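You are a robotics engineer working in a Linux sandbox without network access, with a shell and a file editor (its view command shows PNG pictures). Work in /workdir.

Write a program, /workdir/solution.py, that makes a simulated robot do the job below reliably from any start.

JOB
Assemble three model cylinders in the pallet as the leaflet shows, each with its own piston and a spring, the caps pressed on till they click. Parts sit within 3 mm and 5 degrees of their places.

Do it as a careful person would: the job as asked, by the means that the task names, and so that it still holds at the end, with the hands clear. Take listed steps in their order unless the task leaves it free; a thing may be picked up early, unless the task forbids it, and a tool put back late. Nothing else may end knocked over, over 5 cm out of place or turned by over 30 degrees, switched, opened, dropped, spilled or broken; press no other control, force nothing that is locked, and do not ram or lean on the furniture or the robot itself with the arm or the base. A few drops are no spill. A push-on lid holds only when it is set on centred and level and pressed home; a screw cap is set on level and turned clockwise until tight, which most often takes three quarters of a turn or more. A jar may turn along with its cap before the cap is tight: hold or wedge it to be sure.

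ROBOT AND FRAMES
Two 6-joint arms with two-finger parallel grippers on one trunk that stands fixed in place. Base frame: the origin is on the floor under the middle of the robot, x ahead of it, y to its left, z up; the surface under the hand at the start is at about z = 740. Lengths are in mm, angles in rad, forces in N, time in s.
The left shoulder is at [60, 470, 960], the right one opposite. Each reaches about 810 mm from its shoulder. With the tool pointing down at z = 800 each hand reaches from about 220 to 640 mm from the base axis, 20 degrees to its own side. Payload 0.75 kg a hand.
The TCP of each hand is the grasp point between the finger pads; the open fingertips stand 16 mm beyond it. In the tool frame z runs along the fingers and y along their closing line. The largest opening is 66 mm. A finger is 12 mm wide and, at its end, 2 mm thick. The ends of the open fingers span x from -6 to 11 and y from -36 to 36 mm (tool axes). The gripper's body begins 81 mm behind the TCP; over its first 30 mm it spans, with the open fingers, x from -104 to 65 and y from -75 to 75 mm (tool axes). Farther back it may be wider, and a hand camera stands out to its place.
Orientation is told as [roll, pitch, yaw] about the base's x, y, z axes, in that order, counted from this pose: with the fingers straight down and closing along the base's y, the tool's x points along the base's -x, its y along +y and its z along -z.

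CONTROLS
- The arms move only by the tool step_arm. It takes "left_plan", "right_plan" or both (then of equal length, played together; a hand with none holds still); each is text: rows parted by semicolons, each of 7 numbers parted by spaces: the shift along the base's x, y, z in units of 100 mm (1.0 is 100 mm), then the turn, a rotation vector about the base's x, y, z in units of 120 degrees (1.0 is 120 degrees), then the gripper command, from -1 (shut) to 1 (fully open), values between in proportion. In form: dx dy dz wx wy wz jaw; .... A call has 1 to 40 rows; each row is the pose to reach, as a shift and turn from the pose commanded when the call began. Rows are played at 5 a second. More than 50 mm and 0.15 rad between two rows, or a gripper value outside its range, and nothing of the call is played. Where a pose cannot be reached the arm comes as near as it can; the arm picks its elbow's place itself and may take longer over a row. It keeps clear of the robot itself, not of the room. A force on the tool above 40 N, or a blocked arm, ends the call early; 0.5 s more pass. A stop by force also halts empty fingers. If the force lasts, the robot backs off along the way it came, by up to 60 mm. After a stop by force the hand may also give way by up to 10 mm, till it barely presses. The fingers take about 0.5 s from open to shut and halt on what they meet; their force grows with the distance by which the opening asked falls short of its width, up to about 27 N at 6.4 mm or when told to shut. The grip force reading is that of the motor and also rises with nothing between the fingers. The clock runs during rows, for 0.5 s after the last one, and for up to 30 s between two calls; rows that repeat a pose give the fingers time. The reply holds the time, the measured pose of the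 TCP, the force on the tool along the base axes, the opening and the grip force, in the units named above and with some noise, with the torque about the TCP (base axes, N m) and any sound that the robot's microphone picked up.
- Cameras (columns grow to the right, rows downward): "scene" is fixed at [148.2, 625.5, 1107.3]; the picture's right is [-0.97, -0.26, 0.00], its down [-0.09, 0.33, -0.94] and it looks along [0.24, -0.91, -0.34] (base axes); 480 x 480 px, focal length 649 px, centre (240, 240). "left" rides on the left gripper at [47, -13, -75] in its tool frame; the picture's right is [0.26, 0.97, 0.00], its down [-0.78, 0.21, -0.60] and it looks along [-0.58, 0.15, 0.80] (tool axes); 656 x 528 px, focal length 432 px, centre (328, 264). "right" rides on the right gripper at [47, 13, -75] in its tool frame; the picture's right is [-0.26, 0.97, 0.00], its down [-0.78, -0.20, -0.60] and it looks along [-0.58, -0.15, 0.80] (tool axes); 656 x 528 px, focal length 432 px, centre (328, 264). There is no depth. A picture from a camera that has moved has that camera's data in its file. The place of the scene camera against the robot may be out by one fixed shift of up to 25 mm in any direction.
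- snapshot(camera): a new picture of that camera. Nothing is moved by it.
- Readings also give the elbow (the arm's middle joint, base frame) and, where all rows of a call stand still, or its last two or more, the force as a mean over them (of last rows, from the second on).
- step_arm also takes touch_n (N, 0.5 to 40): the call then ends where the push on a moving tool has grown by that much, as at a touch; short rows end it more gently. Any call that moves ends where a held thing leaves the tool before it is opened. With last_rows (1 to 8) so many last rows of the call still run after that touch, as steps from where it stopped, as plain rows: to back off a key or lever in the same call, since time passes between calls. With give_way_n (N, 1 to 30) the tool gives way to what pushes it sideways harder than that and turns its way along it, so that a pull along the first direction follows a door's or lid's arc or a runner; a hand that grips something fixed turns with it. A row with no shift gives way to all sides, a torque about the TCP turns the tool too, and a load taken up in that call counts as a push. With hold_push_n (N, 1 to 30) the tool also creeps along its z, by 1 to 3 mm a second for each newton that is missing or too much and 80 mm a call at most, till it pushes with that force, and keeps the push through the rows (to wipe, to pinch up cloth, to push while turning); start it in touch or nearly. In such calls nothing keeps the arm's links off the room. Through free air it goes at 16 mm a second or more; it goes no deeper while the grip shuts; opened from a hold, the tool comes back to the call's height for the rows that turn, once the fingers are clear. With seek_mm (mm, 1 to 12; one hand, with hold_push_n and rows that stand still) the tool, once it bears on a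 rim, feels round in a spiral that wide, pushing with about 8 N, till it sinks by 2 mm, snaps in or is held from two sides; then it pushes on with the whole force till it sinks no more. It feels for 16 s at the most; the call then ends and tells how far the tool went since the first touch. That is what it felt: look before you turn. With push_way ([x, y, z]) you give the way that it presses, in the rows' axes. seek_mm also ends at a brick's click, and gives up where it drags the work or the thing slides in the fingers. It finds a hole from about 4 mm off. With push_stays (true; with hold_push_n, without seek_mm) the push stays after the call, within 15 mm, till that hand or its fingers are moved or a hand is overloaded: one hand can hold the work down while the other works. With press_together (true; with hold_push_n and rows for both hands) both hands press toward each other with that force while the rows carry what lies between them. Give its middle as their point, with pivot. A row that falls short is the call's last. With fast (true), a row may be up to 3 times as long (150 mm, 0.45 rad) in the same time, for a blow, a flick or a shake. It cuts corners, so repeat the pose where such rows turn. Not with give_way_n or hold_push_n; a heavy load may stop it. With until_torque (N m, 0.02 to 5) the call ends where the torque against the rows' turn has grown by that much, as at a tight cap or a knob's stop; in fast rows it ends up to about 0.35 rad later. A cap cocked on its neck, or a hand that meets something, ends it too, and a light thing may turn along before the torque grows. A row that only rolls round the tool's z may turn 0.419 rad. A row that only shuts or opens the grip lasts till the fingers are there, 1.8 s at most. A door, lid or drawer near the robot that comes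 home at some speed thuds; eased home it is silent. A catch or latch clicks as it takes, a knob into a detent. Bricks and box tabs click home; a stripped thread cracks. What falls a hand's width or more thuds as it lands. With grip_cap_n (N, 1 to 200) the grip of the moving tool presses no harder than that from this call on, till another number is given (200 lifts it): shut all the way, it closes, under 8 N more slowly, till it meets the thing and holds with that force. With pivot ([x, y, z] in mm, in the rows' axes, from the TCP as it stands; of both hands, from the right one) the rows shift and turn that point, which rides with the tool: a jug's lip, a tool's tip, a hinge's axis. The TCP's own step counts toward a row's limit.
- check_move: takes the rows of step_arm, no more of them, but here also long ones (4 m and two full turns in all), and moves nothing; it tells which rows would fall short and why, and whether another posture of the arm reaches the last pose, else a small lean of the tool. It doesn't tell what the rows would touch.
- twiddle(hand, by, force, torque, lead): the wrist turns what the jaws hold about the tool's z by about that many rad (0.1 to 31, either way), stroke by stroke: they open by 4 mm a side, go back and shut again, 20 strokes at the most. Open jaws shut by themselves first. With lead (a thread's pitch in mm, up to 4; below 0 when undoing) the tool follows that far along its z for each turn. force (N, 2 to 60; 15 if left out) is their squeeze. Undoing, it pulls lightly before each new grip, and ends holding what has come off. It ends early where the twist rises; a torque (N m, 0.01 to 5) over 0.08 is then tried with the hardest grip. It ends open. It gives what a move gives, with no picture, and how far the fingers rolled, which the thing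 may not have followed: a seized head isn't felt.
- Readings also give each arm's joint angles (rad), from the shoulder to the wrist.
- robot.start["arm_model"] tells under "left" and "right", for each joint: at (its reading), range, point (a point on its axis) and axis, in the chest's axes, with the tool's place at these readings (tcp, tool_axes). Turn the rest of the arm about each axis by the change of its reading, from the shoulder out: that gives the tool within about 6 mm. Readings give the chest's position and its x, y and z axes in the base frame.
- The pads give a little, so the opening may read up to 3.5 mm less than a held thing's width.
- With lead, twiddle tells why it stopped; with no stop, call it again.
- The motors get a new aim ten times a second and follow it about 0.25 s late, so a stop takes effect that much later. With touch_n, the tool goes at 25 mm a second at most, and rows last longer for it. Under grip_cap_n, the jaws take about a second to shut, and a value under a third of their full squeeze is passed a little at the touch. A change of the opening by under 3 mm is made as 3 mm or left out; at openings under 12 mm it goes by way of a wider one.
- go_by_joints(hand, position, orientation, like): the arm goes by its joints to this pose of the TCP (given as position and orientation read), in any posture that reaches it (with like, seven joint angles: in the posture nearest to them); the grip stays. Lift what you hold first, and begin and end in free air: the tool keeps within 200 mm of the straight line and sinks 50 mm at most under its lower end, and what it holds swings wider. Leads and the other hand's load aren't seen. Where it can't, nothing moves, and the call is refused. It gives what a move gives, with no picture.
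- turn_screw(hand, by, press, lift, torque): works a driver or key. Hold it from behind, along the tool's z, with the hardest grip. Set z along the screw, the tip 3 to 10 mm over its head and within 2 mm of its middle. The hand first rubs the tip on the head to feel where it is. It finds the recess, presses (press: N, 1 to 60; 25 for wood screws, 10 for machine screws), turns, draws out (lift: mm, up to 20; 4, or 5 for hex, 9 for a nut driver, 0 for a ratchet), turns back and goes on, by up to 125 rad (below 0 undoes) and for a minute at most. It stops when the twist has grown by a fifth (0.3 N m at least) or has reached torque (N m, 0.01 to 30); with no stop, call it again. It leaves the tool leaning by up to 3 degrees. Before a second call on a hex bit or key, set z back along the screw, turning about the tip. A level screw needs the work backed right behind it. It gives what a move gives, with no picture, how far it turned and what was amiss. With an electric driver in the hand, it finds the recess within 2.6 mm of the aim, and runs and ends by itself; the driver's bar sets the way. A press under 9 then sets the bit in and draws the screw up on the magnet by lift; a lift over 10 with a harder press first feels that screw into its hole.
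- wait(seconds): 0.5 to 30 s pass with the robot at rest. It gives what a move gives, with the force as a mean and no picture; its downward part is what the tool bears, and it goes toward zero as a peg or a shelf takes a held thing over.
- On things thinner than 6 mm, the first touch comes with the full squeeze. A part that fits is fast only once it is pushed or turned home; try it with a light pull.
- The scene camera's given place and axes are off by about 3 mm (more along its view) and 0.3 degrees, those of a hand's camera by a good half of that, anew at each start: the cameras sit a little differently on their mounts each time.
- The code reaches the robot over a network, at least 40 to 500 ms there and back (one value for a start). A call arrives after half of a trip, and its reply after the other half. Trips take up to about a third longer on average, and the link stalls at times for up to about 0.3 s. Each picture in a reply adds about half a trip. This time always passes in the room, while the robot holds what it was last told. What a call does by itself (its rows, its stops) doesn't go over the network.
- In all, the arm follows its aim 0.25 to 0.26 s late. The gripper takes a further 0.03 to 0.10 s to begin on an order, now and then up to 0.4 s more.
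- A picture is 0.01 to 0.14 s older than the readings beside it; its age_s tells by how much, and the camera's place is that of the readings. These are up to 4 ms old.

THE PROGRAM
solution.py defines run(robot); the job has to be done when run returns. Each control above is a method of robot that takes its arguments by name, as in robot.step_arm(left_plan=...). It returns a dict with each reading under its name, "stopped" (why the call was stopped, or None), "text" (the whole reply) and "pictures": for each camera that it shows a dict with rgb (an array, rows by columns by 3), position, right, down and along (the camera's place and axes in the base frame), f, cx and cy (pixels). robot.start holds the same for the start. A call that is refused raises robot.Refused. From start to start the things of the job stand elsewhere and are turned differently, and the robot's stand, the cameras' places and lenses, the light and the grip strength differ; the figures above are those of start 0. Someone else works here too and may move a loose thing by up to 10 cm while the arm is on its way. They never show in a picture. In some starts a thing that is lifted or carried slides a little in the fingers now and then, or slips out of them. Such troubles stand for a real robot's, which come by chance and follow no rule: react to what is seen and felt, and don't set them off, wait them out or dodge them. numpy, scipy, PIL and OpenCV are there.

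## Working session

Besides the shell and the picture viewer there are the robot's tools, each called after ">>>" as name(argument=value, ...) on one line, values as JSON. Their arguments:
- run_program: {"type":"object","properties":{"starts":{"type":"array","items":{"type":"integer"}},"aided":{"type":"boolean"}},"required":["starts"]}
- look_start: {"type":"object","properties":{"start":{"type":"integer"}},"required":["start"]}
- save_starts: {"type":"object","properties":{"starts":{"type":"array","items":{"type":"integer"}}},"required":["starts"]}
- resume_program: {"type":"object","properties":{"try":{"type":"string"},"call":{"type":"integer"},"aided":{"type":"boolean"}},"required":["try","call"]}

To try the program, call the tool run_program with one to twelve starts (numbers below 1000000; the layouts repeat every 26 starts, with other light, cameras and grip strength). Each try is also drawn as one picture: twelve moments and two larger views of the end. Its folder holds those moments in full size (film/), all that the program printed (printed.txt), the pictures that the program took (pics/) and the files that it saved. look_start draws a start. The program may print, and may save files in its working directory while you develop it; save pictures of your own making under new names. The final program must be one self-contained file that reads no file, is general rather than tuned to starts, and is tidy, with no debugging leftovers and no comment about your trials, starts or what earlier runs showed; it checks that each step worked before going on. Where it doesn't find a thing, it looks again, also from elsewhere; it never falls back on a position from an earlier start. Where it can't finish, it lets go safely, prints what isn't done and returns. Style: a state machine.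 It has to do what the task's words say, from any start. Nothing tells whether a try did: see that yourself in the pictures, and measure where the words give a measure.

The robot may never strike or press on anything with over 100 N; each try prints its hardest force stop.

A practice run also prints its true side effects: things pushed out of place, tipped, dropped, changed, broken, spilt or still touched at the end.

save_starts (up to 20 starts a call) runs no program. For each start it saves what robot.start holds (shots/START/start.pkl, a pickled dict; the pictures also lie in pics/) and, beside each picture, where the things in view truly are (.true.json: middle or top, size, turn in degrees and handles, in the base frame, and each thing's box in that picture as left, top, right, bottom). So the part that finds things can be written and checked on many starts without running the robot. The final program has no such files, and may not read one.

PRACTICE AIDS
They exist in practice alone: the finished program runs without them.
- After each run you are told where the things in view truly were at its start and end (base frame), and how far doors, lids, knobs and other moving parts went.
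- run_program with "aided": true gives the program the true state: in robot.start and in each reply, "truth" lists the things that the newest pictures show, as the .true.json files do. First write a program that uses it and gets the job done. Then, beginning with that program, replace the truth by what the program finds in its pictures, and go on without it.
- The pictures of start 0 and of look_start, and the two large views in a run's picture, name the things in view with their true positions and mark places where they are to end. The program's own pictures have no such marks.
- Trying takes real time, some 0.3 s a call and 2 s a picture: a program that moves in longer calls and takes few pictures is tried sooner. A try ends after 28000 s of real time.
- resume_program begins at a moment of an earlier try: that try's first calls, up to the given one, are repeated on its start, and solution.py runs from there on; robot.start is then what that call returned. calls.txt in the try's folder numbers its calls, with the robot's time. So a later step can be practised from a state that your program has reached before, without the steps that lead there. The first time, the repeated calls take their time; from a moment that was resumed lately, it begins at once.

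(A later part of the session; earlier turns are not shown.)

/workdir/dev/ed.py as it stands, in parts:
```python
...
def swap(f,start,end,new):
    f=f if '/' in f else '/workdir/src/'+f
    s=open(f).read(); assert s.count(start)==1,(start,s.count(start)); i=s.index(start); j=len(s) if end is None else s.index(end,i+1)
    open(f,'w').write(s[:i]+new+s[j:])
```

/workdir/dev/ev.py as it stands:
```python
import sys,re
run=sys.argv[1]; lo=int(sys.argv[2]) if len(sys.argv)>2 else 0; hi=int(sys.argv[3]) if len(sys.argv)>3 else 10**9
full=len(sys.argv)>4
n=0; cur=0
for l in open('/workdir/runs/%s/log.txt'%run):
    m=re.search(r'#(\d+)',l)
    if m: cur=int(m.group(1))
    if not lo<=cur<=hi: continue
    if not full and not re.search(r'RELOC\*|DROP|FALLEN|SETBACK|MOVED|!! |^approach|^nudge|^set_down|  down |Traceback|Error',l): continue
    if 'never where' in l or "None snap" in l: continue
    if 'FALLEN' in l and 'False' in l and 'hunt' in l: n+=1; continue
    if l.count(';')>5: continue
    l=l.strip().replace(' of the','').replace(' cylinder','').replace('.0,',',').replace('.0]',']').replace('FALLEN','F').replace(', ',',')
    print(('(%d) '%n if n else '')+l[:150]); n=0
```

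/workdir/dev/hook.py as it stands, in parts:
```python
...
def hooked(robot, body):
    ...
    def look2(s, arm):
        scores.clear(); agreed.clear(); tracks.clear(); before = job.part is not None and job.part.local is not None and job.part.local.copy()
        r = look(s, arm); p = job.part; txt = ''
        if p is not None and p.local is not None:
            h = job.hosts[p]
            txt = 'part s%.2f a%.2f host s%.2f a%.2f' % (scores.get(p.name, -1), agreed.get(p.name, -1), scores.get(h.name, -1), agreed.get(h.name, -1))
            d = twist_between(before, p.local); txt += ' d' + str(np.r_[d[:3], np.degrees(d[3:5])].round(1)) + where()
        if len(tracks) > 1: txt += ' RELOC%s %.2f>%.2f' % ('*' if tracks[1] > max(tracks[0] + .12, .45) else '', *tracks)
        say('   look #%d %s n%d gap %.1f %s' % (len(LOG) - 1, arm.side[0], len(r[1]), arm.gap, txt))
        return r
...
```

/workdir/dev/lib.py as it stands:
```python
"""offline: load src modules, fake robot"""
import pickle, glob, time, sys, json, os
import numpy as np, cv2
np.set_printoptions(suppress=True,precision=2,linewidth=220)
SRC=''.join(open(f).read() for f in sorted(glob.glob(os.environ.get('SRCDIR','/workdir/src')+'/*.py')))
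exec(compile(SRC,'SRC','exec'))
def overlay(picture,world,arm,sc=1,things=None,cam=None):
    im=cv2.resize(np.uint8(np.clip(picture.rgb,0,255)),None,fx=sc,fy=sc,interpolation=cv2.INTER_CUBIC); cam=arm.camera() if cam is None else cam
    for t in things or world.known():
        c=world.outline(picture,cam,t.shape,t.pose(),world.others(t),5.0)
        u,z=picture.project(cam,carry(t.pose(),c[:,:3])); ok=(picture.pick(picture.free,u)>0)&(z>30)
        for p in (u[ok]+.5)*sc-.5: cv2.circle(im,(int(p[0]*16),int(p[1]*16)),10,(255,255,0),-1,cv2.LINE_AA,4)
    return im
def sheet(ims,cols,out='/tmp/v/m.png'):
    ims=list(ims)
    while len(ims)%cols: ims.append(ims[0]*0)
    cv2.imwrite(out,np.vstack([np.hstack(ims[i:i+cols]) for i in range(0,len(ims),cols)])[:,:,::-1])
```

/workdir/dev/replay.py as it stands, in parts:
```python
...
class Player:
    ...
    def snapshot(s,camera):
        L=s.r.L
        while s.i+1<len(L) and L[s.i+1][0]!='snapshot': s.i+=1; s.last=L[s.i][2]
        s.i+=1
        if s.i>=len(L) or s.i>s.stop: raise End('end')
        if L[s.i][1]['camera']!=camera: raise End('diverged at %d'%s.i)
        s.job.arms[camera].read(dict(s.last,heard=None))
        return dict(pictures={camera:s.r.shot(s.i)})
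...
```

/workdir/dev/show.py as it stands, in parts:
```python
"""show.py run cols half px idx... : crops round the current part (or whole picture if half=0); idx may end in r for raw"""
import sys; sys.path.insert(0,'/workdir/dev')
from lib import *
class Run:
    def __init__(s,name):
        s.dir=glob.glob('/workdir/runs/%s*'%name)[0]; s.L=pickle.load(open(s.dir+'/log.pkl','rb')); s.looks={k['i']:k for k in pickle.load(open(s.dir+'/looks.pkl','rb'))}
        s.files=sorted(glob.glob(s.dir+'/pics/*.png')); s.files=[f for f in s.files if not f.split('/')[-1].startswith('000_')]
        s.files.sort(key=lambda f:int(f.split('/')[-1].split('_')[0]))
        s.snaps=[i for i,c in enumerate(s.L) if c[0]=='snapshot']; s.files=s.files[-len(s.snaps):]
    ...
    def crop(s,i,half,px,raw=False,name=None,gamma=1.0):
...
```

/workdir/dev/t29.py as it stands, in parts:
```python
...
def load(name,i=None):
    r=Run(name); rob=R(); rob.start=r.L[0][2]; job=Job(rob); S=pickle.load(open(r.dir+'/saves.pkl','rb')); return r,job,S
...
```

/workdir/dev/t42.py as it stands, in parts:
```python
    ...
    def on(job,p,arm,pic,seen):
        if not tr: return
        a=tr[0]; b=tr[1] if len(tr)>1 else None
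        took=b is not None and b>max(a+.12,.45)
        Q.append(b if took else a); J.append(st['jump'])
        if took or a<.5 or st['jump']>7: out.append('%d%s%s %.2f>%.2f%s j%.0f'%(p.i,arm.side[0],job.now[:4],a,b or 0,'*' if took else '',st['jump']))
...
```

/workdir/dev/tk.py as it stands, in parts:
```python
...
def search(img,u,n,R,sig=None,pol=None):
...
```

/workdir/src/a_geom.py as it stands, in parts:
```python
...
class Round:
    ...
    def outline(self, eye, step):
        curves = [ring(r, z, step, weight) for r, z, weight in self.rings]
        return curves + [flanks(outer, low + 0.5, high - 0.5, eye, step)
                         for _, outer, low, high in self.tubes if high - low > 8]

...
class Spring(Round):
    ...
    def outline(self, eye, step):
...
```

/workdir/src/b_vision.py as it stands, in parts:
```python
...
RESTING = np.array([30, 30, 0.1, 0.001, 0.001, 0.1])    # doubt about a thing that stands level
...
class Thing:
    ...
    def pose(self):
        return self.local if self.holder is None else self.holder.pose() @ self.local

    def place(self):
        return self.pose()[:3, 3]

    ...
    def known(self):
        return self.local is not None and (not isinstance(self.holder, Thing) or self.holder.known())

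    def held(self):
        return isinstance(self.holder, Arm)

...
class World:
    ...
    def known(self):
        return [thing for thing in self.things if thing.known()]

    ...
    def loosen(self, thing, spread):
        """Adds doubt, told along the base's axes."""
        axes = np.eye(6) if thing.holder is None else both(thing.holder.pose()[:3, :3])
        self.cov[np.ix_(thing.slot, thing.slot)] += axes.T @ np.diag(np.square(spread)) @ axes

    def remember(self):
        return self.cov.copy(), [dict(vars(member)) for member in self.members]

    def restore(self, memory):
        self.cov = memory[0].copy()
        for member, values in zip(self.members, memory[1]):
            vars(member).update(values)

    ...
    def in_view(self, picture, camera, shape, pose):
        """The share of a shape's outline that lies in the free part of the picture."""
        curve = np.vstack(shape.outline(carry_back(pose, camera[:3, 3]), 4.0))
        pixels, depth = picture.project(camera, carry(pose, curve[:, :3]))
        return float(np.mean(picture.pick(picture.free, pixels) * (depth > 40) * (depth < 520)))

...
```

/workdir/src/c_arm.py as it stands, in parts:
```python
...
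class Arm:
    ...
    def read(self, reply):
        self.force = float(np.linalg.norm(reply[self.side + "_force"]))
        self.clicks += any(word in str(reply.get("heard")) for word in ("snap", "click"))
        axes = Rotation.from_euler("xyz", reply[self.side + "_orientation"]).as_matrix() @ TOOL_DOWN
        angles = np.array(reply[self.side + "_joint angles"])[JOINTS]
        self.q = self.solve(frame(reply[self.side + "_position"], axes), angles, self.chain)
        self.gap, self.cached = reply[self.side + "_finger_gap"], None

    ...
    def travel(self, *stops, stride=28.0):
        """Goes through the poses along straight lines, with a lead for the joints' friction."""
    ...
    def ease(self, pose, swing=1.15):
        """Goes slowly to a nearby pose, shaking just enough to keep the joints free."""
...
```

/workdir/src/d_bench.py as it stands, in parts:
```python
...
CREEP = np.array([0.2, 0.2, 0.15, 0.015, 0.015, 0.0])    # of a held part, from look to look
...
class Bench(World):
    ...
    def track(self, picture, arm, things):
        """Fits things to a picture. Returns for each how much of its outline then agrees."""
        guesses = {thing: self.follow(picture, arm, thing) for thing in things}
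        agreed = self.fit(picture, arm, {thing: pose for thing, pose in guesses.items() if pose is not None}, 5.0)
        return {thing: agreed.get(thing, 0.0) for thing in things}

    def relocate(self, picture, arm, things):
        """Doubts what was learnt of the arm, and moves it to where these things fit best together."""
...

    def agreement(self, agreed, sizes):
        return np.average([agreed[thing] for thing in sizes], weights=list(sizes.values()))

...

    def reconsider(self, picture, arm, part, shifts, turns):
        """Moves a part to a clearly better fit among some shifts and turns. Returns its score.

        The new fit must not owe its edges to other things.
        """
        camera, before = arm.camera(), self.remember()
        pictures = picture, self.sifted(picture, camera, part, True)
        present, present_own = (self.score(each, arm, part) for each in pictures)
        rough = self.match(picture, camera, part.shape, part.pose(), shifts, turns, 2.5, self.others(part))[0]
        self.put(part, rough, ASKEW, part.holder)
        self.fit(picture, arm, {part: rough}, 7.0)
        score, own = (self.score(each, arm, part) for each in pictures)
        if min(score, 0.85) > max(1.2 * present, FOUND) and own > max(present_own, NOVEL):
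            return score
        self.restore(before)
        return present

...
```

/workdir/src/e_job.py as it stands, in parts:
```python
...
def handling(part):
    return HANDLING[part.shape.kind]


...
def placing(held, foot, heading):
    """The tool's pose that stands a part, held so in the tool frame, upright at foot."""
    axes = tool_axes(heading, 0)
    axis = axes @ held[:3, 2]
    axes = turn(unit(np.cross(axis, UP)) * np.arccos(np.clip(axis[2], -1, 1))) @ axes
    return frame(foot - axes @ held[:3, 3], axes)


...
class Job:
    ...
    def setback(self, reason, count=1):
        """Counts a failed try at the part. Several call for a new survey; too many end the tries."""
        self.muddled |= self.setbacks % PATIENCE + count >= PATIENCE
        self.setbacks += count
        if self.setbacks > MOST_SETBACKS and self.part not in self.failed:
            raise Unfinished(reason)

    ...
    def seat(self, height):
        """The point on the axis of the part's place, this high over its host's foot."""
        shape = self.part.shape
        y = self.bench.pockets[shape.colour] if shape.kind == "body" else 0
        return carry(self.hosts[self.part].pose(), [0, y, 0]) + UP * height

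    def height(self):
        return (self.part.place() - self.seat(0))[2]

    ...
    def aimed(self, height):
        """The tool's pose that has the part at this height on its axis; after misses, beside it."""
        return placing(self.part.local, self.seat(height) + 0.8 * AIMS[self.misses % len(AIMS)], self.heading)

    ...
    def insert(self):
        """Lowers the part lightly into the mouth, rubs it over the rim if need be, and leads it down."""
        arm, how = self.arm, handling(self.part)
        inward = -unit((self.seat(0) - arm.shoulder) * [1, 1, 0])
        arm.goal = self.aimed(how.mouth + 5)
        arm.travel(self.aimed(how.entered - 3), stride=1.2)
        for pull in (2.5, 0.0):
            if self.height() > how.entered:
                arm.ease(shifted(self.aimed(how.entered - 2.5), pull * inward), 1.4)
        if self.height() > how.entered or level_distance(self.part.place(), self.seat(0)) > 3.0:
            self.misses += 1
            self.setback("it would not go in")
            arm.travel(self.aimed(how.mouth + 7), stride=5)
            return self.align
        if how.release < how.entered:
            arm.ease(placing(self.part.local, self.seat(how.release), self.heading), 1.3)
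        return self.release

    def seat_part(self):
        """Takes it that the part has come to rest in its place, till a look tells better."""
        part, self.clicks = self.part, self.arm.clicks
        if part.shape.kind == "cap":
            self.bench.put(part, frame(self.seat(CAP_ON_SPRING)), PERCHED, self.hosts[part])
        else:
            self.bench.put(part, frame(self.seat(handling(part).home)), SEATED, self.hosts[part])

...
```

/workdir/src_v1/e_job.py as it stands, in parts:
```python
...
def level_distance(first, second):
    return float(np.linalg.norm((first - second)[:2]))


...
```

>>> run_program(starts=[1060,1270], aided=true)

```text
start 1060: the program ran to its end; ended at 2051 s after 517 calls; force stops 0; side effects: none; picture: runs/025_start1060/film.png
truly, at the start (base frame, mm): wide-bore body middle [455.0, 150.0, 757.0], turned 90.0 degrees; wide piston middle [388.0, 205.0, 754.0], turned 90.0 degrees; return spring middle [388.0, -340.0, 751.0], turned 90.0 degrees; narrow-bore body middle [455.0, 260.0, 757.0], turned 90.0 degrees; narrow piston middle [406.0, 173.0, 754.0], turned 9.0 degrees; return spring middle [388.0, -230.0, 751.0], turned 90.0 degrees; wide-bore body middle [455.0, 205.0, 757.0], turned 90.0 degrees; wide piston middle [394.0, 251.0, 754.0], turned -136.0 degrees; return spring middle [383.0, -299.0, 751.0], turned 178.0 degrees; cylinder cap middle [455.0, -285.0, 759.0], turned 90.0 degrees; cylinder cap middle [455.0, -340.0, 759.0], turned 90.0 degrees; cylinder cap middle [455.0, -230.0, 759.0], turned 90.0 degrees; assembly pallet middle [428.0, -40.0, 752.0], turned -90.0 degrees; upper coils middle [388.0, -230.0, 759.0], slid to 0.0 (shut 0.0, open 8.0); upper coils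 middle [383.0, -299.0, 759.0], slid to 0.0 (shut 0.0, open 8.0); leaflet middle [633.0, -59.0, 873.0], turned -89.0 degrees
truly, at the end (base frame, mm): wide-bore body middle [428.0, 24.0, 767.0], turned 77.0 degrees; narrow-bore body middle [428.0, -40.0, 767.0], turned 70.0 degrees; wide-bore body middle [428.0, -104.0, 767.0], turned 83.0 degrees; cylinder cap middle [428.0, -40.0, 781.0], turned 98.0 degrees; cylinder cap middle [428.0, -104.0, 781.0], turned 117.0 degrees; cylinder cap middle [428.0, 24.0, 781.0], turned 47.0 degrees; green parts tray middle [422.0, -285.0, 749.0], turned -90.0 degrees; orange t-shirt middle [552.0, 491.0, 780.0], its own corners (two of the hem, then the upper outer ends) [[596.0, 432.0, 745.0], [548.0, 468.0, 745.0], [559.0, 590.0, 745.0], [635.0, 452.0, 745.0]], the middle of its top edge [545.0, 516.0, 801.0], 17% lying open; shirt basket middle [550.0, 495.0, 765.0], turned -90.0 degrees; blue t-shirt middle [552.0, -569.0, 780.0], its own corners (two of the hem, then the upper outer ends) [[596.0, -628.0, 745.0], [548.0, -592.0, 745.0], [559.0, -470.0, 745.0], [635.0, -608.0, 745.0]], the middle of its top edge [545.0, -544.0, 801.0], 17% lying open; shirt basket middle [550.0, -565.0, 765.0], turned -90.0 degrees; blue parts tray middle [423.0, 205.0, 746.0], turned -90.0 degrees; assembly pallet middle [428.0, -40.0, 752.0], turned -90.0 degrees
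truly, parts that move: upper coils slides from 0 (shut) to 8 (open) mm: 0 at the start, 0 to 2.5 on the way, 2.4 at the end
   INJECT 2 black body
   INJECT 4 piston of the silver cylinder
   INJECT 9 cap of the red cylinder
All three cylinders are assembled.
calls 518 t 2051 cpu 387 {'SETBACK': 9, 'MOVED': 0, 'FALLEN': 10, 'set_down': 7}

start 1270: the program ran to its end; ended at 2575 s after 626 calls; force stops 0; side effects: none; picture: runs/025_start1270/film.png
truly, at the start (base frame, mm): wide-bore body middle [405.0, 50.0, 757.0], turned 90.0 degrees; wide piston middle [338.0, 105.0, 754.0], turned 90.0 degrees; return spring middle [357.0, -421.0, 751.0], turned -59.0 degrees; narrow-bore body middle [405.0, 160.0, 757.0], turned 90.0 degrees; narrow piston middle [338.0, 50.0, 754.0], turned 90.0 degrees; return spring middle [338.0, -330.0, 751.0], turned 90.0 degrees; wide-bore body middle [405.0, 105.0, 757.0], turned 90.0 degrees; wide piston middle [338.0, 160.0, 754.0], turned 90.0 degrees; return spring middle [346.0, -367.0, 751.0], turned -113.0 degrees; cylinder cap middle [405.0, -385.0, 759.0], turned 90.0 degrees; cylinder cap middle [405.0, -440.0, 759.0], turned 90.0 degrees; cylinder cap middle [405.0, -330.0, 759.0], turned 90.0 degrees; blue parts tray middle [373.0, 105.0, 746.0], turned -90.0 degrees; assembly pallet middle [378.0, -140.0, 752.0], turned -90.0 degrees; upper coils middle [338.0, -330.0, 759.0], slid to 0.0 (shut 0.0, open 8.0); upper coils middle [346.0, -367.0, 759.0], slid to 0.0 (shut 0.0, open 8.0)
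truly, at the end (base frame, mm): wide-bore body middle [378.0, -76.0, 767.0], turned 30.0 degrees; narrow-bore body middle [378.0, -140.0, 767.0], turned 74.0 degrees; wide-bore body middle [378.0, -204.0, 767.0], turned 53.0 degrees; cylinder cap middle [378.0, -76.0, 781.0], turned 144.0 degrees; cylinder cap middle [378.0, -204.0, 781.0], turned 125.0 degrees; cylinder cap middle [378.0, -140.0, 781.0], turned 171.0 degrees; green parts tray middle [373.0, -385.0, 749.0], turned -90.0 degrees; shirt basket middle [500.0, 395.0, 765.0], turned -90.0 degrees; blue t-shirt middle [502.0, -669.0, 780.0], its own corners (two of the hem, then the upper outer ends) [[547.0, -728.0, 745.0], [499.0, -692.0, 745.0], [509.0, -570.0, 745.0], [585.0, -708.0, 745.0]], the middle of its top edge [495.0, -644.0, 801.0], 17% lying open; shirt basket middle [500.0, -665.0, 765.0], turned -90.0 degrees; assembly pallet middle [378.0, -140.0, 752.0], turned -90.0 degrees; blue parts tray middle [373.0, 105.0, 746.0], turned -90.0 degrees; leaflet middle [636.0, -166.0, 873.0], turned -101.0 degrees
truly, parts that move: upper coils slides from 0 (shut) to 8 (open) mm: 0 at the start, 0 to 2.5 on the way, 2.5 at the end
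   INJECT 2 black body
   INJECT 4 piston of the red cylinder
   INJECT 9 cap of the black cylinder
All three cylinders are assembled.
calls 627 t 2574 cpu 485 {'SETBACK': 11, 'MOVED': 3, 'FALLEN': 13, 'set_down': 9}
```

```bash
cd /workdir; for r in 025_start1060 025_start1270; do echo == $r; grep -E "INJECT|SETBACK|^survey|RELOC\*|MOVED|!! |FALLEN.*(examine|approach|\(\[)" runs/$r/log.txt | grep -v "None snap" | sed -E 's/part s.*RELOC/ RELOC/; s/ of the//; s/ cylinder//; s/\.0,/,/g; s/\.0\]/]/g' | cut -c1-130; done
```

```text
== 025_start1060
survey #0 t=0 
   INJECT 2 black body
   SETBACK #75 bring black body: the pallet is not to be seen
   SETBACK #75 put_aside black body: it would not stay straight in the fingers
survey #84 t=362 
   SETBACK #101 miss black body: it is never where it seemed to be
   FALLEN #104 hunt 11s ([258, 388, 753], 0) [([261, 389, 752], 0)]
   FALLEN #106 examine 14s ([257, 388, 753], 0) [([261, 389, 752], 0)]
   SETBACK #134 put_aside black body: it would not stay straight in the fingers
   SETBACK #168 miss piston black: it is never where it seemed to be
   FALLEN #172 hunt 9s ([458, 246, 754], 0) [([456, 244, 754], 0)]
   FALLEN #174 examine 7s ([457, 246, 754], 0) [([456, 244, 754], 0)]
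   INJECT 4 piston silver
   SETBACK #207 put_aside piston silver: it would not stay straight in the fingers
   FALLEN #218 examine 8s ([285, 354, 750], 0) []
   look #223 l n1 gap 19.8  RELOC* 0.45>0.81
   look #230 l n5 gap 6.6  RELOC* 0.27>0.55
   FALLEN #240 examine 5s ([288, -13, 749], 0) [([302, -19, 749], 0)]
   look #267 l n2 gap 65.7  RELOC* 0.30>0.50
   look #270 l n2 gap 20.1  RELOC* 0.56>0.68
   INJECT 9 cap red
   SETBACK #365 bring cap red: the pallet is not to be seen
   SETBACK #365 put_aside cap red: it would not stay straight in the fingers
   FALLEN #376 examine 11s ([289, -441, 745], 0) []
survey #376 t=1528 
   SETBACK #394 miss cap red: it is never where it seemed to be
   FALLEN #396 hunt 9s ([250, -476, 744], 0) [([253, -473, 744], 0)]
   FALLEN #398 examine 12s ([250, -476, 745], 0) [([253, -473, 744], 0)]
   look #438 r n4 gap 15.6  RELOC* 0.30>0.46
   look #472 r n4 gap 16.5  RELOC* 0.33>0.47
   look #482 r n7 gap 66.0  RELOC* 0.34>0.48
== 025_start1270
survey #0 t=0 
   look #100 r n4 gap 38.8  RELOC* 0.59>0.81
   INJECT 2 black body
   SETBACK #102 bring black body: the pallet is not to be seen
   SETBACK #102 put_aside black body: it would not stay straight in the fingers
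   FALLEN #114 examine 15s ([284, -507, 753], 0) []
survey #114 t=506 
   SETBACK #132 miss black body: it is never where it seemed to be
   FALLEN #134 hunt 20s ([256, -487, 752], 0) [([263, -484, 752], 0)]
   FALLEN #136 examine 15s ([256, -487, 752], 0) [([263, -484, 752], 0)]
   INJECT 4 piston red
   SETBACK #211 put_aside piston red: it would not stay straight in the fingers
   FALLEN #222 examine 8s ([284, 253, 750], 0) []
   look #224 l n6 gap 66.0  RELOC* 0.38>0.65
   SETBACK #233 bring piston red: the pallet is not to be seen
   SETBACK #233 put_aside piston red: it would not stay straight in the fingers
survey #242 t=1067 
   SETBACK #259 miss piston red: it is never where it seemed to be
   FALLEN #262 hunt 6s ([314, 228, 749], 0) [([314, 228, 749], 0)]
   FALLEN #264 examine 6s ([313, 228, 749], 0) [([314, 228, 749], 0)]
   MOVED #290 verify piston red 0.02->0.41 d[ 0.1  1.9 -0.7 -7.4 -7.7] off[0.1 1.9 1.3] sl10.7
   MOVED #407 verify spring black 0.50->0.63 d[ -0.5   0.4  17.1  -1.7 -18.1] off[-1.6 -0.5 21.8] sl18.5
   MOVED #409 verify spring black 0.48->0.65 d[-3.9 -0.6 19.8 17.7 -0.1] off[-4.7 -1.5 24.5] sl18.0
   SETBACK #409 miss spring black: it is never where it seemed to be
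   FALLEN #411 hunt 8s False [([377, -140, 779], 36)]
   FALLEN #413 hunt 5s ([373, -143, 784], 91) [([377, -140, 779], 36)]
   FALLEN #415 examine 11s ([371, -143, 784], 35) [([377, -140, 779], 36)]
   INJECT 9 cap black
   SETBACK #472 bring cap black: the pallet is not to be seen
   SETBACK #472 put_aside cap black: it would not stay straight in the fingers
   FALLEN #483 examine 12s ([283, -507, 744], 0) []
survey #483 t=2044 
   SETBACK #501 miss cap black: it is never where it seemed to be
   FALLEN #503 hunt 10s ([243, -536, 744], 0) [([250, -536, 744], 0)]
   FALLEN #505 examine 12s ([243, -537, 744], 0) [([250, -536, 744], 0)]
   FALLEN #525 examine 9s ([285, -510, 745], 0) [([290, -509, 744], 0)]
   look #558 r n7 gap 65.6  RELOC* 0.37>0.51
   look #593 r n5 gap 65.8  RELOC* 0.36>0.52
```

```bash
cd /workdir; python3 dev/ev.py 025_start1270 385 409 full | cut -c1-150; python3 - <<'E'
import sys; sys.path.insert(0,'dev')
from show import *
a=Run('025_start1060'); b=Run('025_start1270')
sheet([a.crop(i,0,540,gamma=.8) for i in (438,472,482)]+[b.crop(i,0,540,gamma=.8) for i in (558,593,407)],3)
E
```

```text
look #386 r n3 gap 27.7 part s0.70 a0.69 host s-1.00 a-1.00 d[-0.   0.1  0.   0.  -0. ]
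ease #387 err [0.9 0.6 1.1] F0
lift #390 t=1680
look #392 r n3 gap 14.6 part s0.60 a0.75 host s-1.00 a-1.00 d[ 0.2 -0.2  0.1  0.7 -2.1] off[ -20.5 -280.8   13.7] sl2.3
same 0.65 0.67 (0.59 0.63)
bring #392 t=1682
look #394 r n5 gap 14.5 part s0.70 a0.78 host s0.66 a0.65 d[-0.2  0.  -0.   0.6 -0.3] off[-1.5 -0.  48.1] sl0.8
same 0.72 0.72 (0.53 0.50)
align #394 t=1691
look #397 r n5 gap 14.5 part s0.71 a0.78 host s0.67 a0.72 d[-0.1 -0.  -0.1 -0.1 -0.4] off[-1.9 -1.  25.3] sl0.2 RELOC 0.49>0.49
same 0.71 0.71 (0.37 0.41)
look #399 r n5 gap 14.5 part s0.74 a0.80 host s0.66 a0.64 d[ 0. -0.  0.  0.  0.] off[-0.  -1.5 25.9] sl0.3 RELOC 0.49>0.48
same 0.74 0.76 (0.48 0.53)
insert #399 t=1711
glide #400 err [1.  1.2 2.9] F2  off[ 1.1  1.5 18.7] sl0.4
ease #401 err [2.4 2.9 4.9] F4  off[ 2.7  3.3 18.4] sl1.0
release #401 t=1724
verify #404 t=1731
look #405 r n9 gap 66.0 part s0.66 a0.65 host s0.71 a0.55 d[-0.9 -0.6 -0.4  0.1 -0.2] off[-0.9 -0.6  4.6] sl0.3
same 0.61 0.71 (0.41 0.39)
look #407 r n6 gap 66.0 part s0.50 a0.58 host s0.72 a0.74 d[-0.2 -0.4  0.2  0.1 -0. ] off[-1.1 -1.   4.8] sl0.4 RELOC 0.54>0.59
MOVED #407 verify spring black 0.50->0.63 d[ -0.5   0.4  17.1  -1.7 -18.1] off[-1.6 -0.5 21.8] sl18.5
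look #409 r n7 gap 66.0 part s0.59 a0.51 host s0.72 a0.69 d[ 0.2  0.  -0.1 -0.   0. ] off[-0.9 -0.9  4.7] sl0.4
MOVED #409 verify spring black 0.48->0.65 d[-3.9 -0.6 19.8 17.7 -0.1] off[-4.7 -1.5 24.5] sl18.0
miss #409 t=1742
hunt #409 t=1742
```

View /tmp/v/m.png

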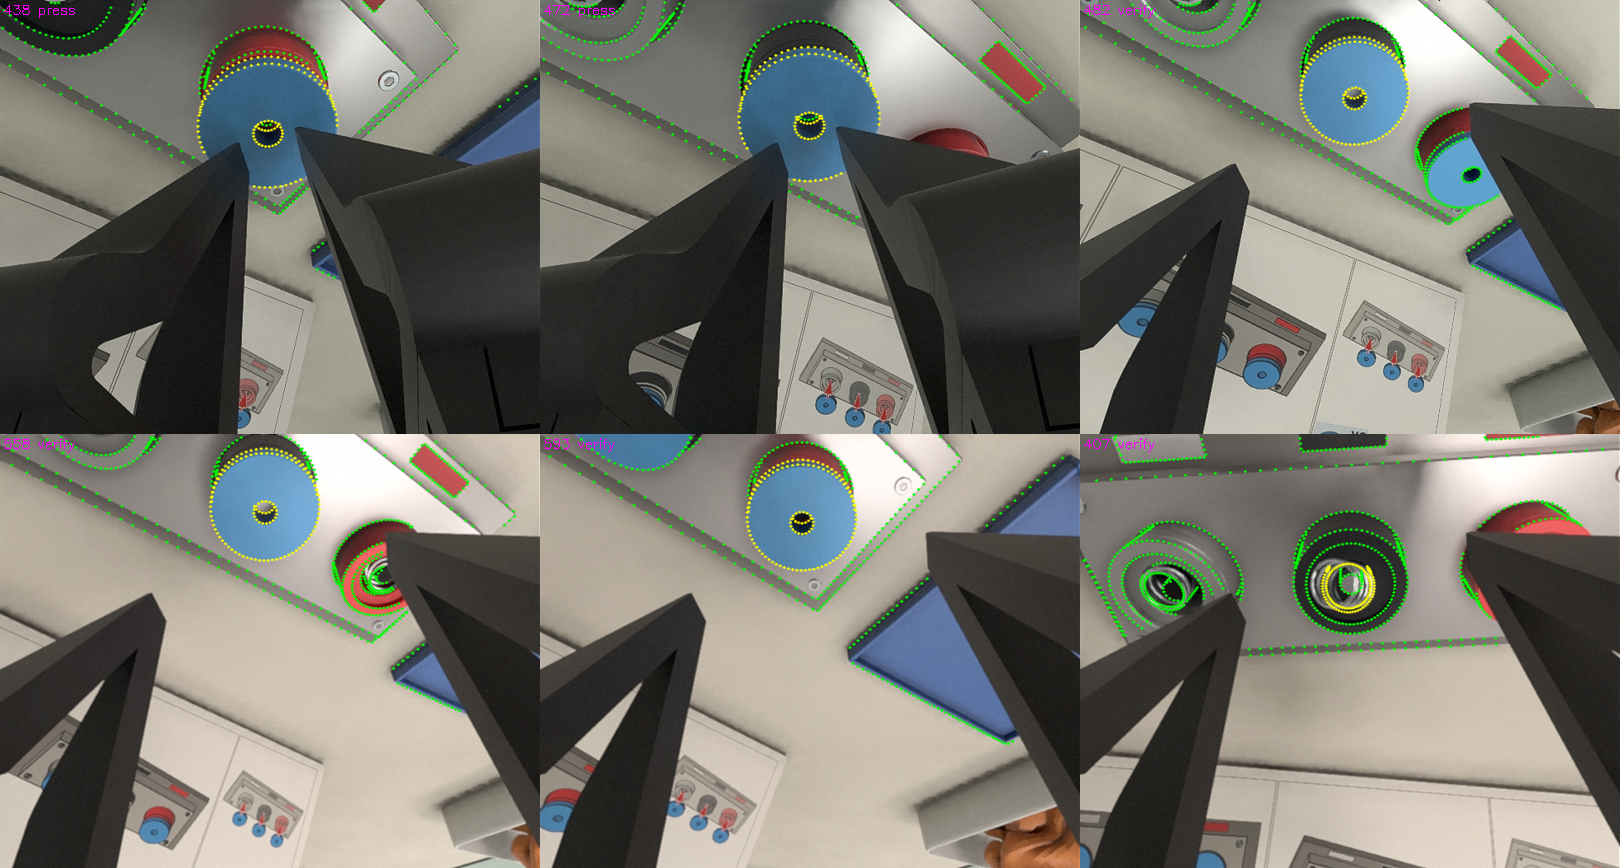

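```bash
cd /workdir; cat > dev/t47.py <<'E'
"""insertion statistics from the logs"""
import re,glob,sys,numpy as np
from collections import defaultdict
R=defaultdict(list)
for f in sorted(glob.glob('/workdir/runs/0*/log.txt')):
    n=f.split('/')[-2]
    if n<sys.argv[1] or n=='023_start1165' or n=='024_start1060': continue
    L=open(f).read().split('\n'); part=None
    for i,l in enumerate(L):
        if l.startswith('plan'): part=l.split(None,3)[3] if len(l.split())>3 else part
        if l.startswith('insert'):
            j=i+1; offs=[]
            while L[j].startswith('   '):
                m=re.search(r'(glide|ease).*off\[(.*?)\]',L[j])
                if m: offs.append([float(v) for v in m.group(2).split()])
                j+=1
            nxt=L[j].split()[0] if L[j] else ''
            out=nxt
            if nxt=='release':
                while L[j].startswith(('   ','release','verify')): j+=1
                out=L[j].split()[0] if L[j] else ''
            kind='body' if 'body' in part else part.split()[0]
            if offs: R[kind+('N' if 'black' in part and kind in('piston','spring') else '')].append((out,offs,n[4:],int(re.search(r'#(\d+)',l).group(1))))
for k,v in R.items():
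    good=[x for x in v if x[0] in('choose','press')]
    H=np.array([x[1][-1][2] for x in good]); D=np.array([np.hypot(*x[1][-1][:2]) for x in good])
    print(k,len(v),'ok',len(good),'rubs',sum(len(x[1])>(1 if k=='cap' else 2) for x in good),'h pct',np.percentile(H,[50,80,90,95,100]).round(1),'lat',np.percentile(D,[50,90,100]).round(1))
    for x in v:
        if x not in good: print('     ',x[0],x[2],x[3],' '.join('%.1f/%.1f'%(o[2],np.hypot(*o[:2])) for o in x[1]))
E
python3 dev/t47.py 018
```

```text
body 88 ok 87 rubs 42 h pct [14.9 15.6 16.1 16.7 24.3] lat [0.6 0.9 4.4]
      align start25 61 23.8/3.8 23.9/2.1 24.0/4.2
pistonN 35 ok 27 rubs 13 h pct [14.8 15.5 16.7 17.9 19.1] lat [0.7 1.5 2.6]
      align start8 205 20.9/4.3 21.1/0.1 20.8/4.7
      align start19 125 19.5/1.6 19.4/0.6 19.1/1.3
      plan start20 102 17.3/0.3 17.5/1.5
      plan start333 185 16.6/0.4 14.1/0.8
      align start42 129 20.4/2.3 20.5/1.9 20.2/1.8
      align start42 136 20.7/2.3 20.8/1.6 20.8/3.6
      align start46 111 21.1/1.6 21.0/0.4 20.8/1.9
      align start955 134 20.7/3.5 20.4/1.0 20.5/2.6
piston 60 ok 54 rubs 37 h pct [15.1 16.6 18.7 19.  20.1] lat [0.8 1.6 3.2]
      align start230 169 21.9/2.0 21.8/1.5 21.8/1.9
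      align start230 205 20.7/1.6 20.4/1.3 18.9/2.3
      plan start25 159 19.3/1.7 17.9/2.6 15.5/0.9
      align start1060 141 20.4/1.9 19.6/1.2 19.3/1.6
      align start333 176 20.4/3.6 20.0/0.9 20.1/2.3
      align start1165 185 20.2/3.4 20.2/1.8 20.3/2.0
springN 28 ok 27 rubs 16 h pct [14.2 14.6 15.1 16.8 18. ] lat [0.8 1.5 2. ]
      miss start1270 399 18.7/1.9 18.4/4.3
spring 55 ok 54 rubs 4 h pct [13.6 14.2 14.7 15.2 17. ] lat [0.9 1.7 2.4]
      align start20 208 22.0/1.6 19.1/0.6 21.0/1.8
cap 84 ok 81 rubs 2 h pct [23.2 23.9 24.2 24.3 24.8] lat [0.9 1.7 2.3]
      plan start15 290 23.6/2.7
      plan start20 239 24.5/2.4
      align start539 335 24.3/3.4
```

```bash
cd /workdir; python3 - <<'E'
import sys; sys.path.insert(0,'dev')
from ed import *
swap('e_job.py','''        if self.height() > how.entered or level_distance''','    def seat_part(','''        if self.entered() and how.release < how.entered:
            arm.ease(placing(self.part.local, self.seat(how.release), self.heading), 1.3)
        if self.entered():
            return self.release
        self.misses += 1
        self.setback("it would not go in")
        arm.travel(self.aimed(how.mouth + 7), stride=5)
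        return self.align

    def entered(self):
        return self.height() <= handling(self.part).entered and level_distance(self.part.place(), self.seat(0)) < 3.0

''')
swap('d_bench.py','    def agreement(','    def reconsider(','''    def prominence(self, picture, camera, thing):
        """How large a thing looks, by the share of it that other things don't hide."""
        shown, whole = (len(self.outline(picture, camera, thing.shape, thing.pose(), others, 14.0))
                        for others in (self.others(thing), ()))
        return shown / max(whole, 1) * min(thing.shape.reach, 50) / np.linalg.norm(thing.place() - camera[:3, 3])

    def agreement(self, agreed, sizes):
        return np.average([agreed[thing] for thing in sizes], weights=list(sizes.values()))

    def look(self, arm):
        """Takes a picture and fits the known things to it. Returns it and the things seen."""
        picture, camera = arm.snapshot(), arm.camera()
        for thing in self.known():
            self.loosen(thing, CREEP if thing.held() else RESTING / 300)
        shown = {thing: self.in_view(picture, camera, thing.shape, thing.pose()) for thing in self.known()
                 if thing.holder is arm or not thing.held()}
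        things = [thing for thing in shown if shown[thing] > (0.15 if thing in self.fixtures else 0.25)]
        sizes = {thing: shown[thing] * self.prominence(picture, camera, thing) for thing in things if not thing.held()}
        before = self.remember()
        agreed = self.track(picture, arm, things)
        if sum(sizes.values()) > 0.12 and self.agreement(agreed, sizes) < 0.55:
            first = self.remember()
            self.restore(before)
            self.relocate(picture, arm, sizes)
            again = self.track(picture, arm, things)
            if self.agreement(again, sizes) > max(self.agreement(agreed, sizes) + 0.12, 0.5):
                agreed = again
            else:
                self.restore(first)
        self.views = [(picture, arm.camera()), *self.views[:2]]
        return picture, {thing for thing in agreed if agreed[thing] > 0.35}

''')
E
sed -i "s/max(tracks\[0\] + .12, .45)/max(tracks[0] + .12, .5)/" dev/hook.py; sed -i 's/max(a+.12,.45)/max(a+.12,.5)/' dev/t42.py
dev/build.sh dev/hook.py; cat > dev/final.py <<'E'
"""final.py batch : end state and events per run, from the logs"""
import sys,re; sys.path.insert(0,'/workdir/dev')
from show import *
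for d in sorted(glob.glob('/workdir/runs/%s*'%sys.argv[1])):
    n=d.split('/')[-1]; L=pickle.load(open(d+'/log.pkl','rb')); txt=open(d+'/log.txt').read()
    print('==',n,'calls',len(L))
    for l in txt.split('\n'):
        if re.search(r'INJECT|DROP|SETBACK|^survey #[1-9]|RELOC\*|!! |FALLEN.*\(\[\d+\.0|Traceback|Error',l) and 'None snap' not in l:
            print(re.sub(r'part s.*RELOC',' RELOC',l).replace(' of the','').replace(' cylinder','').replace('.0,',',').replace('.0]',']')[:125])
E
```

```text
2233 solution.py
```

>>> run_program(starts=[1376,1481,1582,1687,1792,1897,2002,2107], aided=true)

```text
start 1376: the simulator could not run this start; take another

start 1481: the simulator could not run this start; take another

start 1582: the program ran to its end; ended at 1662 s after 417 calls; force stops 0; side effects: none; picture: runs/026_start1582/film.png
truly, at the start (base frame, mm): wide-bore body middle [405.0, 50.0, 757.0], turned 90.0 degrees; wide piston middle [338.0, 105.0, 754.0], turned 90.0 degrees; return spring middle [357.0, -421.0, 751.0], turned -59.0 degrees; narrow-bore body middle [405.0, 160.0, 757.0], turned 90.0 degrees; narrow piston middle [338.0, 50.0, 754.0], turned 90.0 degrees; return spring middle [338.0, -330.0, 751.0], turned 90.0 degrees; wide-bore body middle [405.0, 105.0, 757.0], turned 90.0 degrees; wide piston middle [338.0, 160.0, 754.0], turned 90.0 degrees; return spring middle [346.0, -367.0, 751.0], turned -113.0 degrees; cylinder cap middle [405.0, -385.0, 759.0], turned 90.0 degrees; cylinder cap middle [405.0, -440.0, 759.0], turned 90.0 degrees; cylinder cap middle [405.0, -330.0, 759.0], turned 90.0 degrees; blue parts tray middle [373.0, 105.0, 746.0], turned -90.0 degrees; assembly pallet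 middle [378.0, -140.0, 752.0], turned -90.0 degrees; upper coils middle [338.0, -330.0, 759.0], slid to 0.0 (shut 0.0, open 8.0); upper coils middle [346.0, -367.0, 759.0], slid to 0.0 (shut 0.0, open 8.0)
truly, at the end (base frame, mm): wide-bore body middle [378.0, -76.0, 767.0], turned 81.0 degrees; wide piston middle [378.0, -204.0, 766.0], turned 67.0 degrees; narrow-bore body middle [378.0, -140.0, 767.0], turned -72.0 degrees; narrow piston middle [378.0, -140.0, 766.0], turned 79.0 degrees; wide-bore body middle [378.0, -204.0, 767.0], turned 57.0 degrees; wide piston middle [378.0, -76.0, 766.0], turned 80.0 degrees; cylinder cap middle [378.0, -140.0, 781.0], turned 137.0 degrees; cylinder cap middle [378.0, -76.0, 781.0], turned 136.0 degrees; cylinder cap middle [378.0, -204.0, 781.0], turned 94.0 degrees; green parts tray middle [373.0, -387.0, 749.0], turned -91.0 degrees; shirt basket middle [500.0, 395.0, 765.0], turned -90.0 degrees; blue t-shirt middle [502.0, -669.0, 780.0], its own corners (two of the hem, then the upper outer ends) [[546.0, -728.0, 745.0], [498.0, -692.0, 745.0], [509.0, -570.0, 745.0], [585.0, -708.0, 745.0]], the middle of its top edge [495.0, -644.0, 801.0], 17% lying open; shirt basket middle [500.0, -665.0, 765.0], turned -90.0 degrees; assembly pallet middle [378.0, -140.0, 752.0], turned -90.0 degrees; blue parts tray middle [373.0, 105.0, 746.0], turned -90.0 degrees; leaflet middle [636.0, -167.0, 873.0], turned -101.0 degrees
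truly, parts that move: upper coils slides from 0 (shut) to 8 (open) mm: 0 at the start, 0 to 2.5 on the way, 2.5 at the end
All three cylinders are assembled.
calls 418 t 1662 cpu 244 {'SETBACK': 7, 'MOVED': 1, 'FALLEN': 3, 'set_down': 1}

start 1687: the program ran to its end; ended at 1511 s after 422 calls; force stops 0; side effects: none; picture: runs/026_start1687/film.png
truly, at the start (base frame, mm): wide-bore body middle [416.0, 151.0, 757.0], turned 92.0 degrees; wide piston middle [347.0, 204.0, 754.0], turned 92.0 degrees; return spring middle [338.0, -340.0, 751.0], turned 90.0 degrees; narrow-bore body middle [412.0, 261.0, 757.0], turned 92.0 degrees; narrow piston middle [349.0, 149.0, 754.0], turned 92.0 degrees; return spring middle [338.0, -230.0, 751.0], turned 90.0 degrees; wide-bore body middle [414.0, 206.0, 757.0], turned 92.0 degrees; wide piston middle [345.0, 259.0, 754.0], turned 92.0 degrees; return spring middle [338.0, -285.0, 751.0], turned 90.0 degrees; cylinder cap middle [405.0, -285.0, 759.0], turned 90.0 degrees; cylinder cap middle [405.0, -340.0, 759.0], turned 90.0 degrees; cylinder cap middle [405.0, -230.0, 759.0], turned 90.0 degrees; assembly pallet middle [378.0, -40.0, 752.0], turned -90.0 degrees; upper coils middle [338.0, -230.0, 759.0], slid to 0.0 (shut 0.0, open 8.0); leaflet middle [615.0, -90.0, 873.0], turned -89.0 degrees; upper coils middle [338.0, -285.0, 759.0], slid to 0.0 (shut 0.0, open 8.0)
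truly, at the end (base frame, mm): wide-bore body middle [378.0, 24.0, 767.0], turned 81.0 degrees; narrow-bore body middle [378.0, -40.0, 767.0], turned 67.0 degrees; wide-bore body middle [378.0, -104.0, 767.0], turned 83.0 degrees; wide piston middle [378.0, -105.0, 766.0], turned 49.0 degrees; cylinder cap middle [378.0, -40.0, 781.0], turned 116.0 degrees; cylinder cap middle [378.0, -104.0, 781.0], turned 119.0 degrees; cylinder cap middle [378.0, 24.0, 781.0], turned 114.0 degrees; green parts tray middle [371.0, -285.0, 749.0], turned -91.0 degrees; blue t-shirt middle [502.0, -569.0, 780.0], its own corners (two of the hem, then the upper outer ends) [[546.0, -628.0, 745.0], [498.0, -592.0, 745.0], [509.0, -470.0, 745.0], [585.0, -608.0, 745.0]], the middle of its top edge [495.0, -544.0, 801.0], 17% lying open; shirt basket middle [500.0, -565.0, 765.0], turned -90.0 degrees; blue parts tray middle [382.0, 205.0, 746.0], turned -88.0 degrees; assembly pallet middle [378.0, -40.0, 752.0], turned -90.0 degrees; leaflet middle [615.0, -90.0, 873.0], turned -89.0 degrees; folded blue t-shirt middle [753.0, -533.0, 771.0], turned -89.0 degrees
truly, parts that move: upper coils slides from 0 (shut) to 8 (open) mm: 0 at the start, 0 to 2.5 on the way, 2.4 at the end
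All three cylinders are assembled.
calls 423 t 1511 cpu 209 {'SETBACK': 7, 'MOVED': 2, 'FALLEN': 0, 'set_down': 3}

start 1792: the simulator could not run this start; take another

start 1897: the simulator could not run this start; take another

start 2002: the simulator could not run this start; take another

start 2107: the simulator could not run this start; take another
```

```bash
cd /workdir && ls && wc -l src/* && cat dev/build.sh && python3 dev/final.py 026
```

```text
dev
pics
runs
shots
solution.py
src
src_v1
src_v2
src_v3
src_v4
start0
   341 src/a_geom.py
   410 src/b_vision.py
   289 src/c_arm.py
   338 src/d_bench.py
   739 src/e_job.py
  2117 total
#!/bin/bash
# build.sh [extra files]: solution.py = src + extras
cd /workdir && cat src/*.py "$@" > solution.py && python3 -c "import ast;ast.parse(open('solution.py').read())" && wc -l solution.pyTraceback (most recent call last):
  File "/workdir/dev/final.py", line 5, in <module>
    n=d.split('/')[-1]; L=pickle.load(open(d+'/log.pkl','rb')); txt=open(d+'/log.txt').read()
                                      ~~~~^^^^^^^^^^^^^^^^^^^
FileNotFoundError: [Errno 2] No such file or directory: '/workdir/runs/026_start1376/log.pkl'
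```

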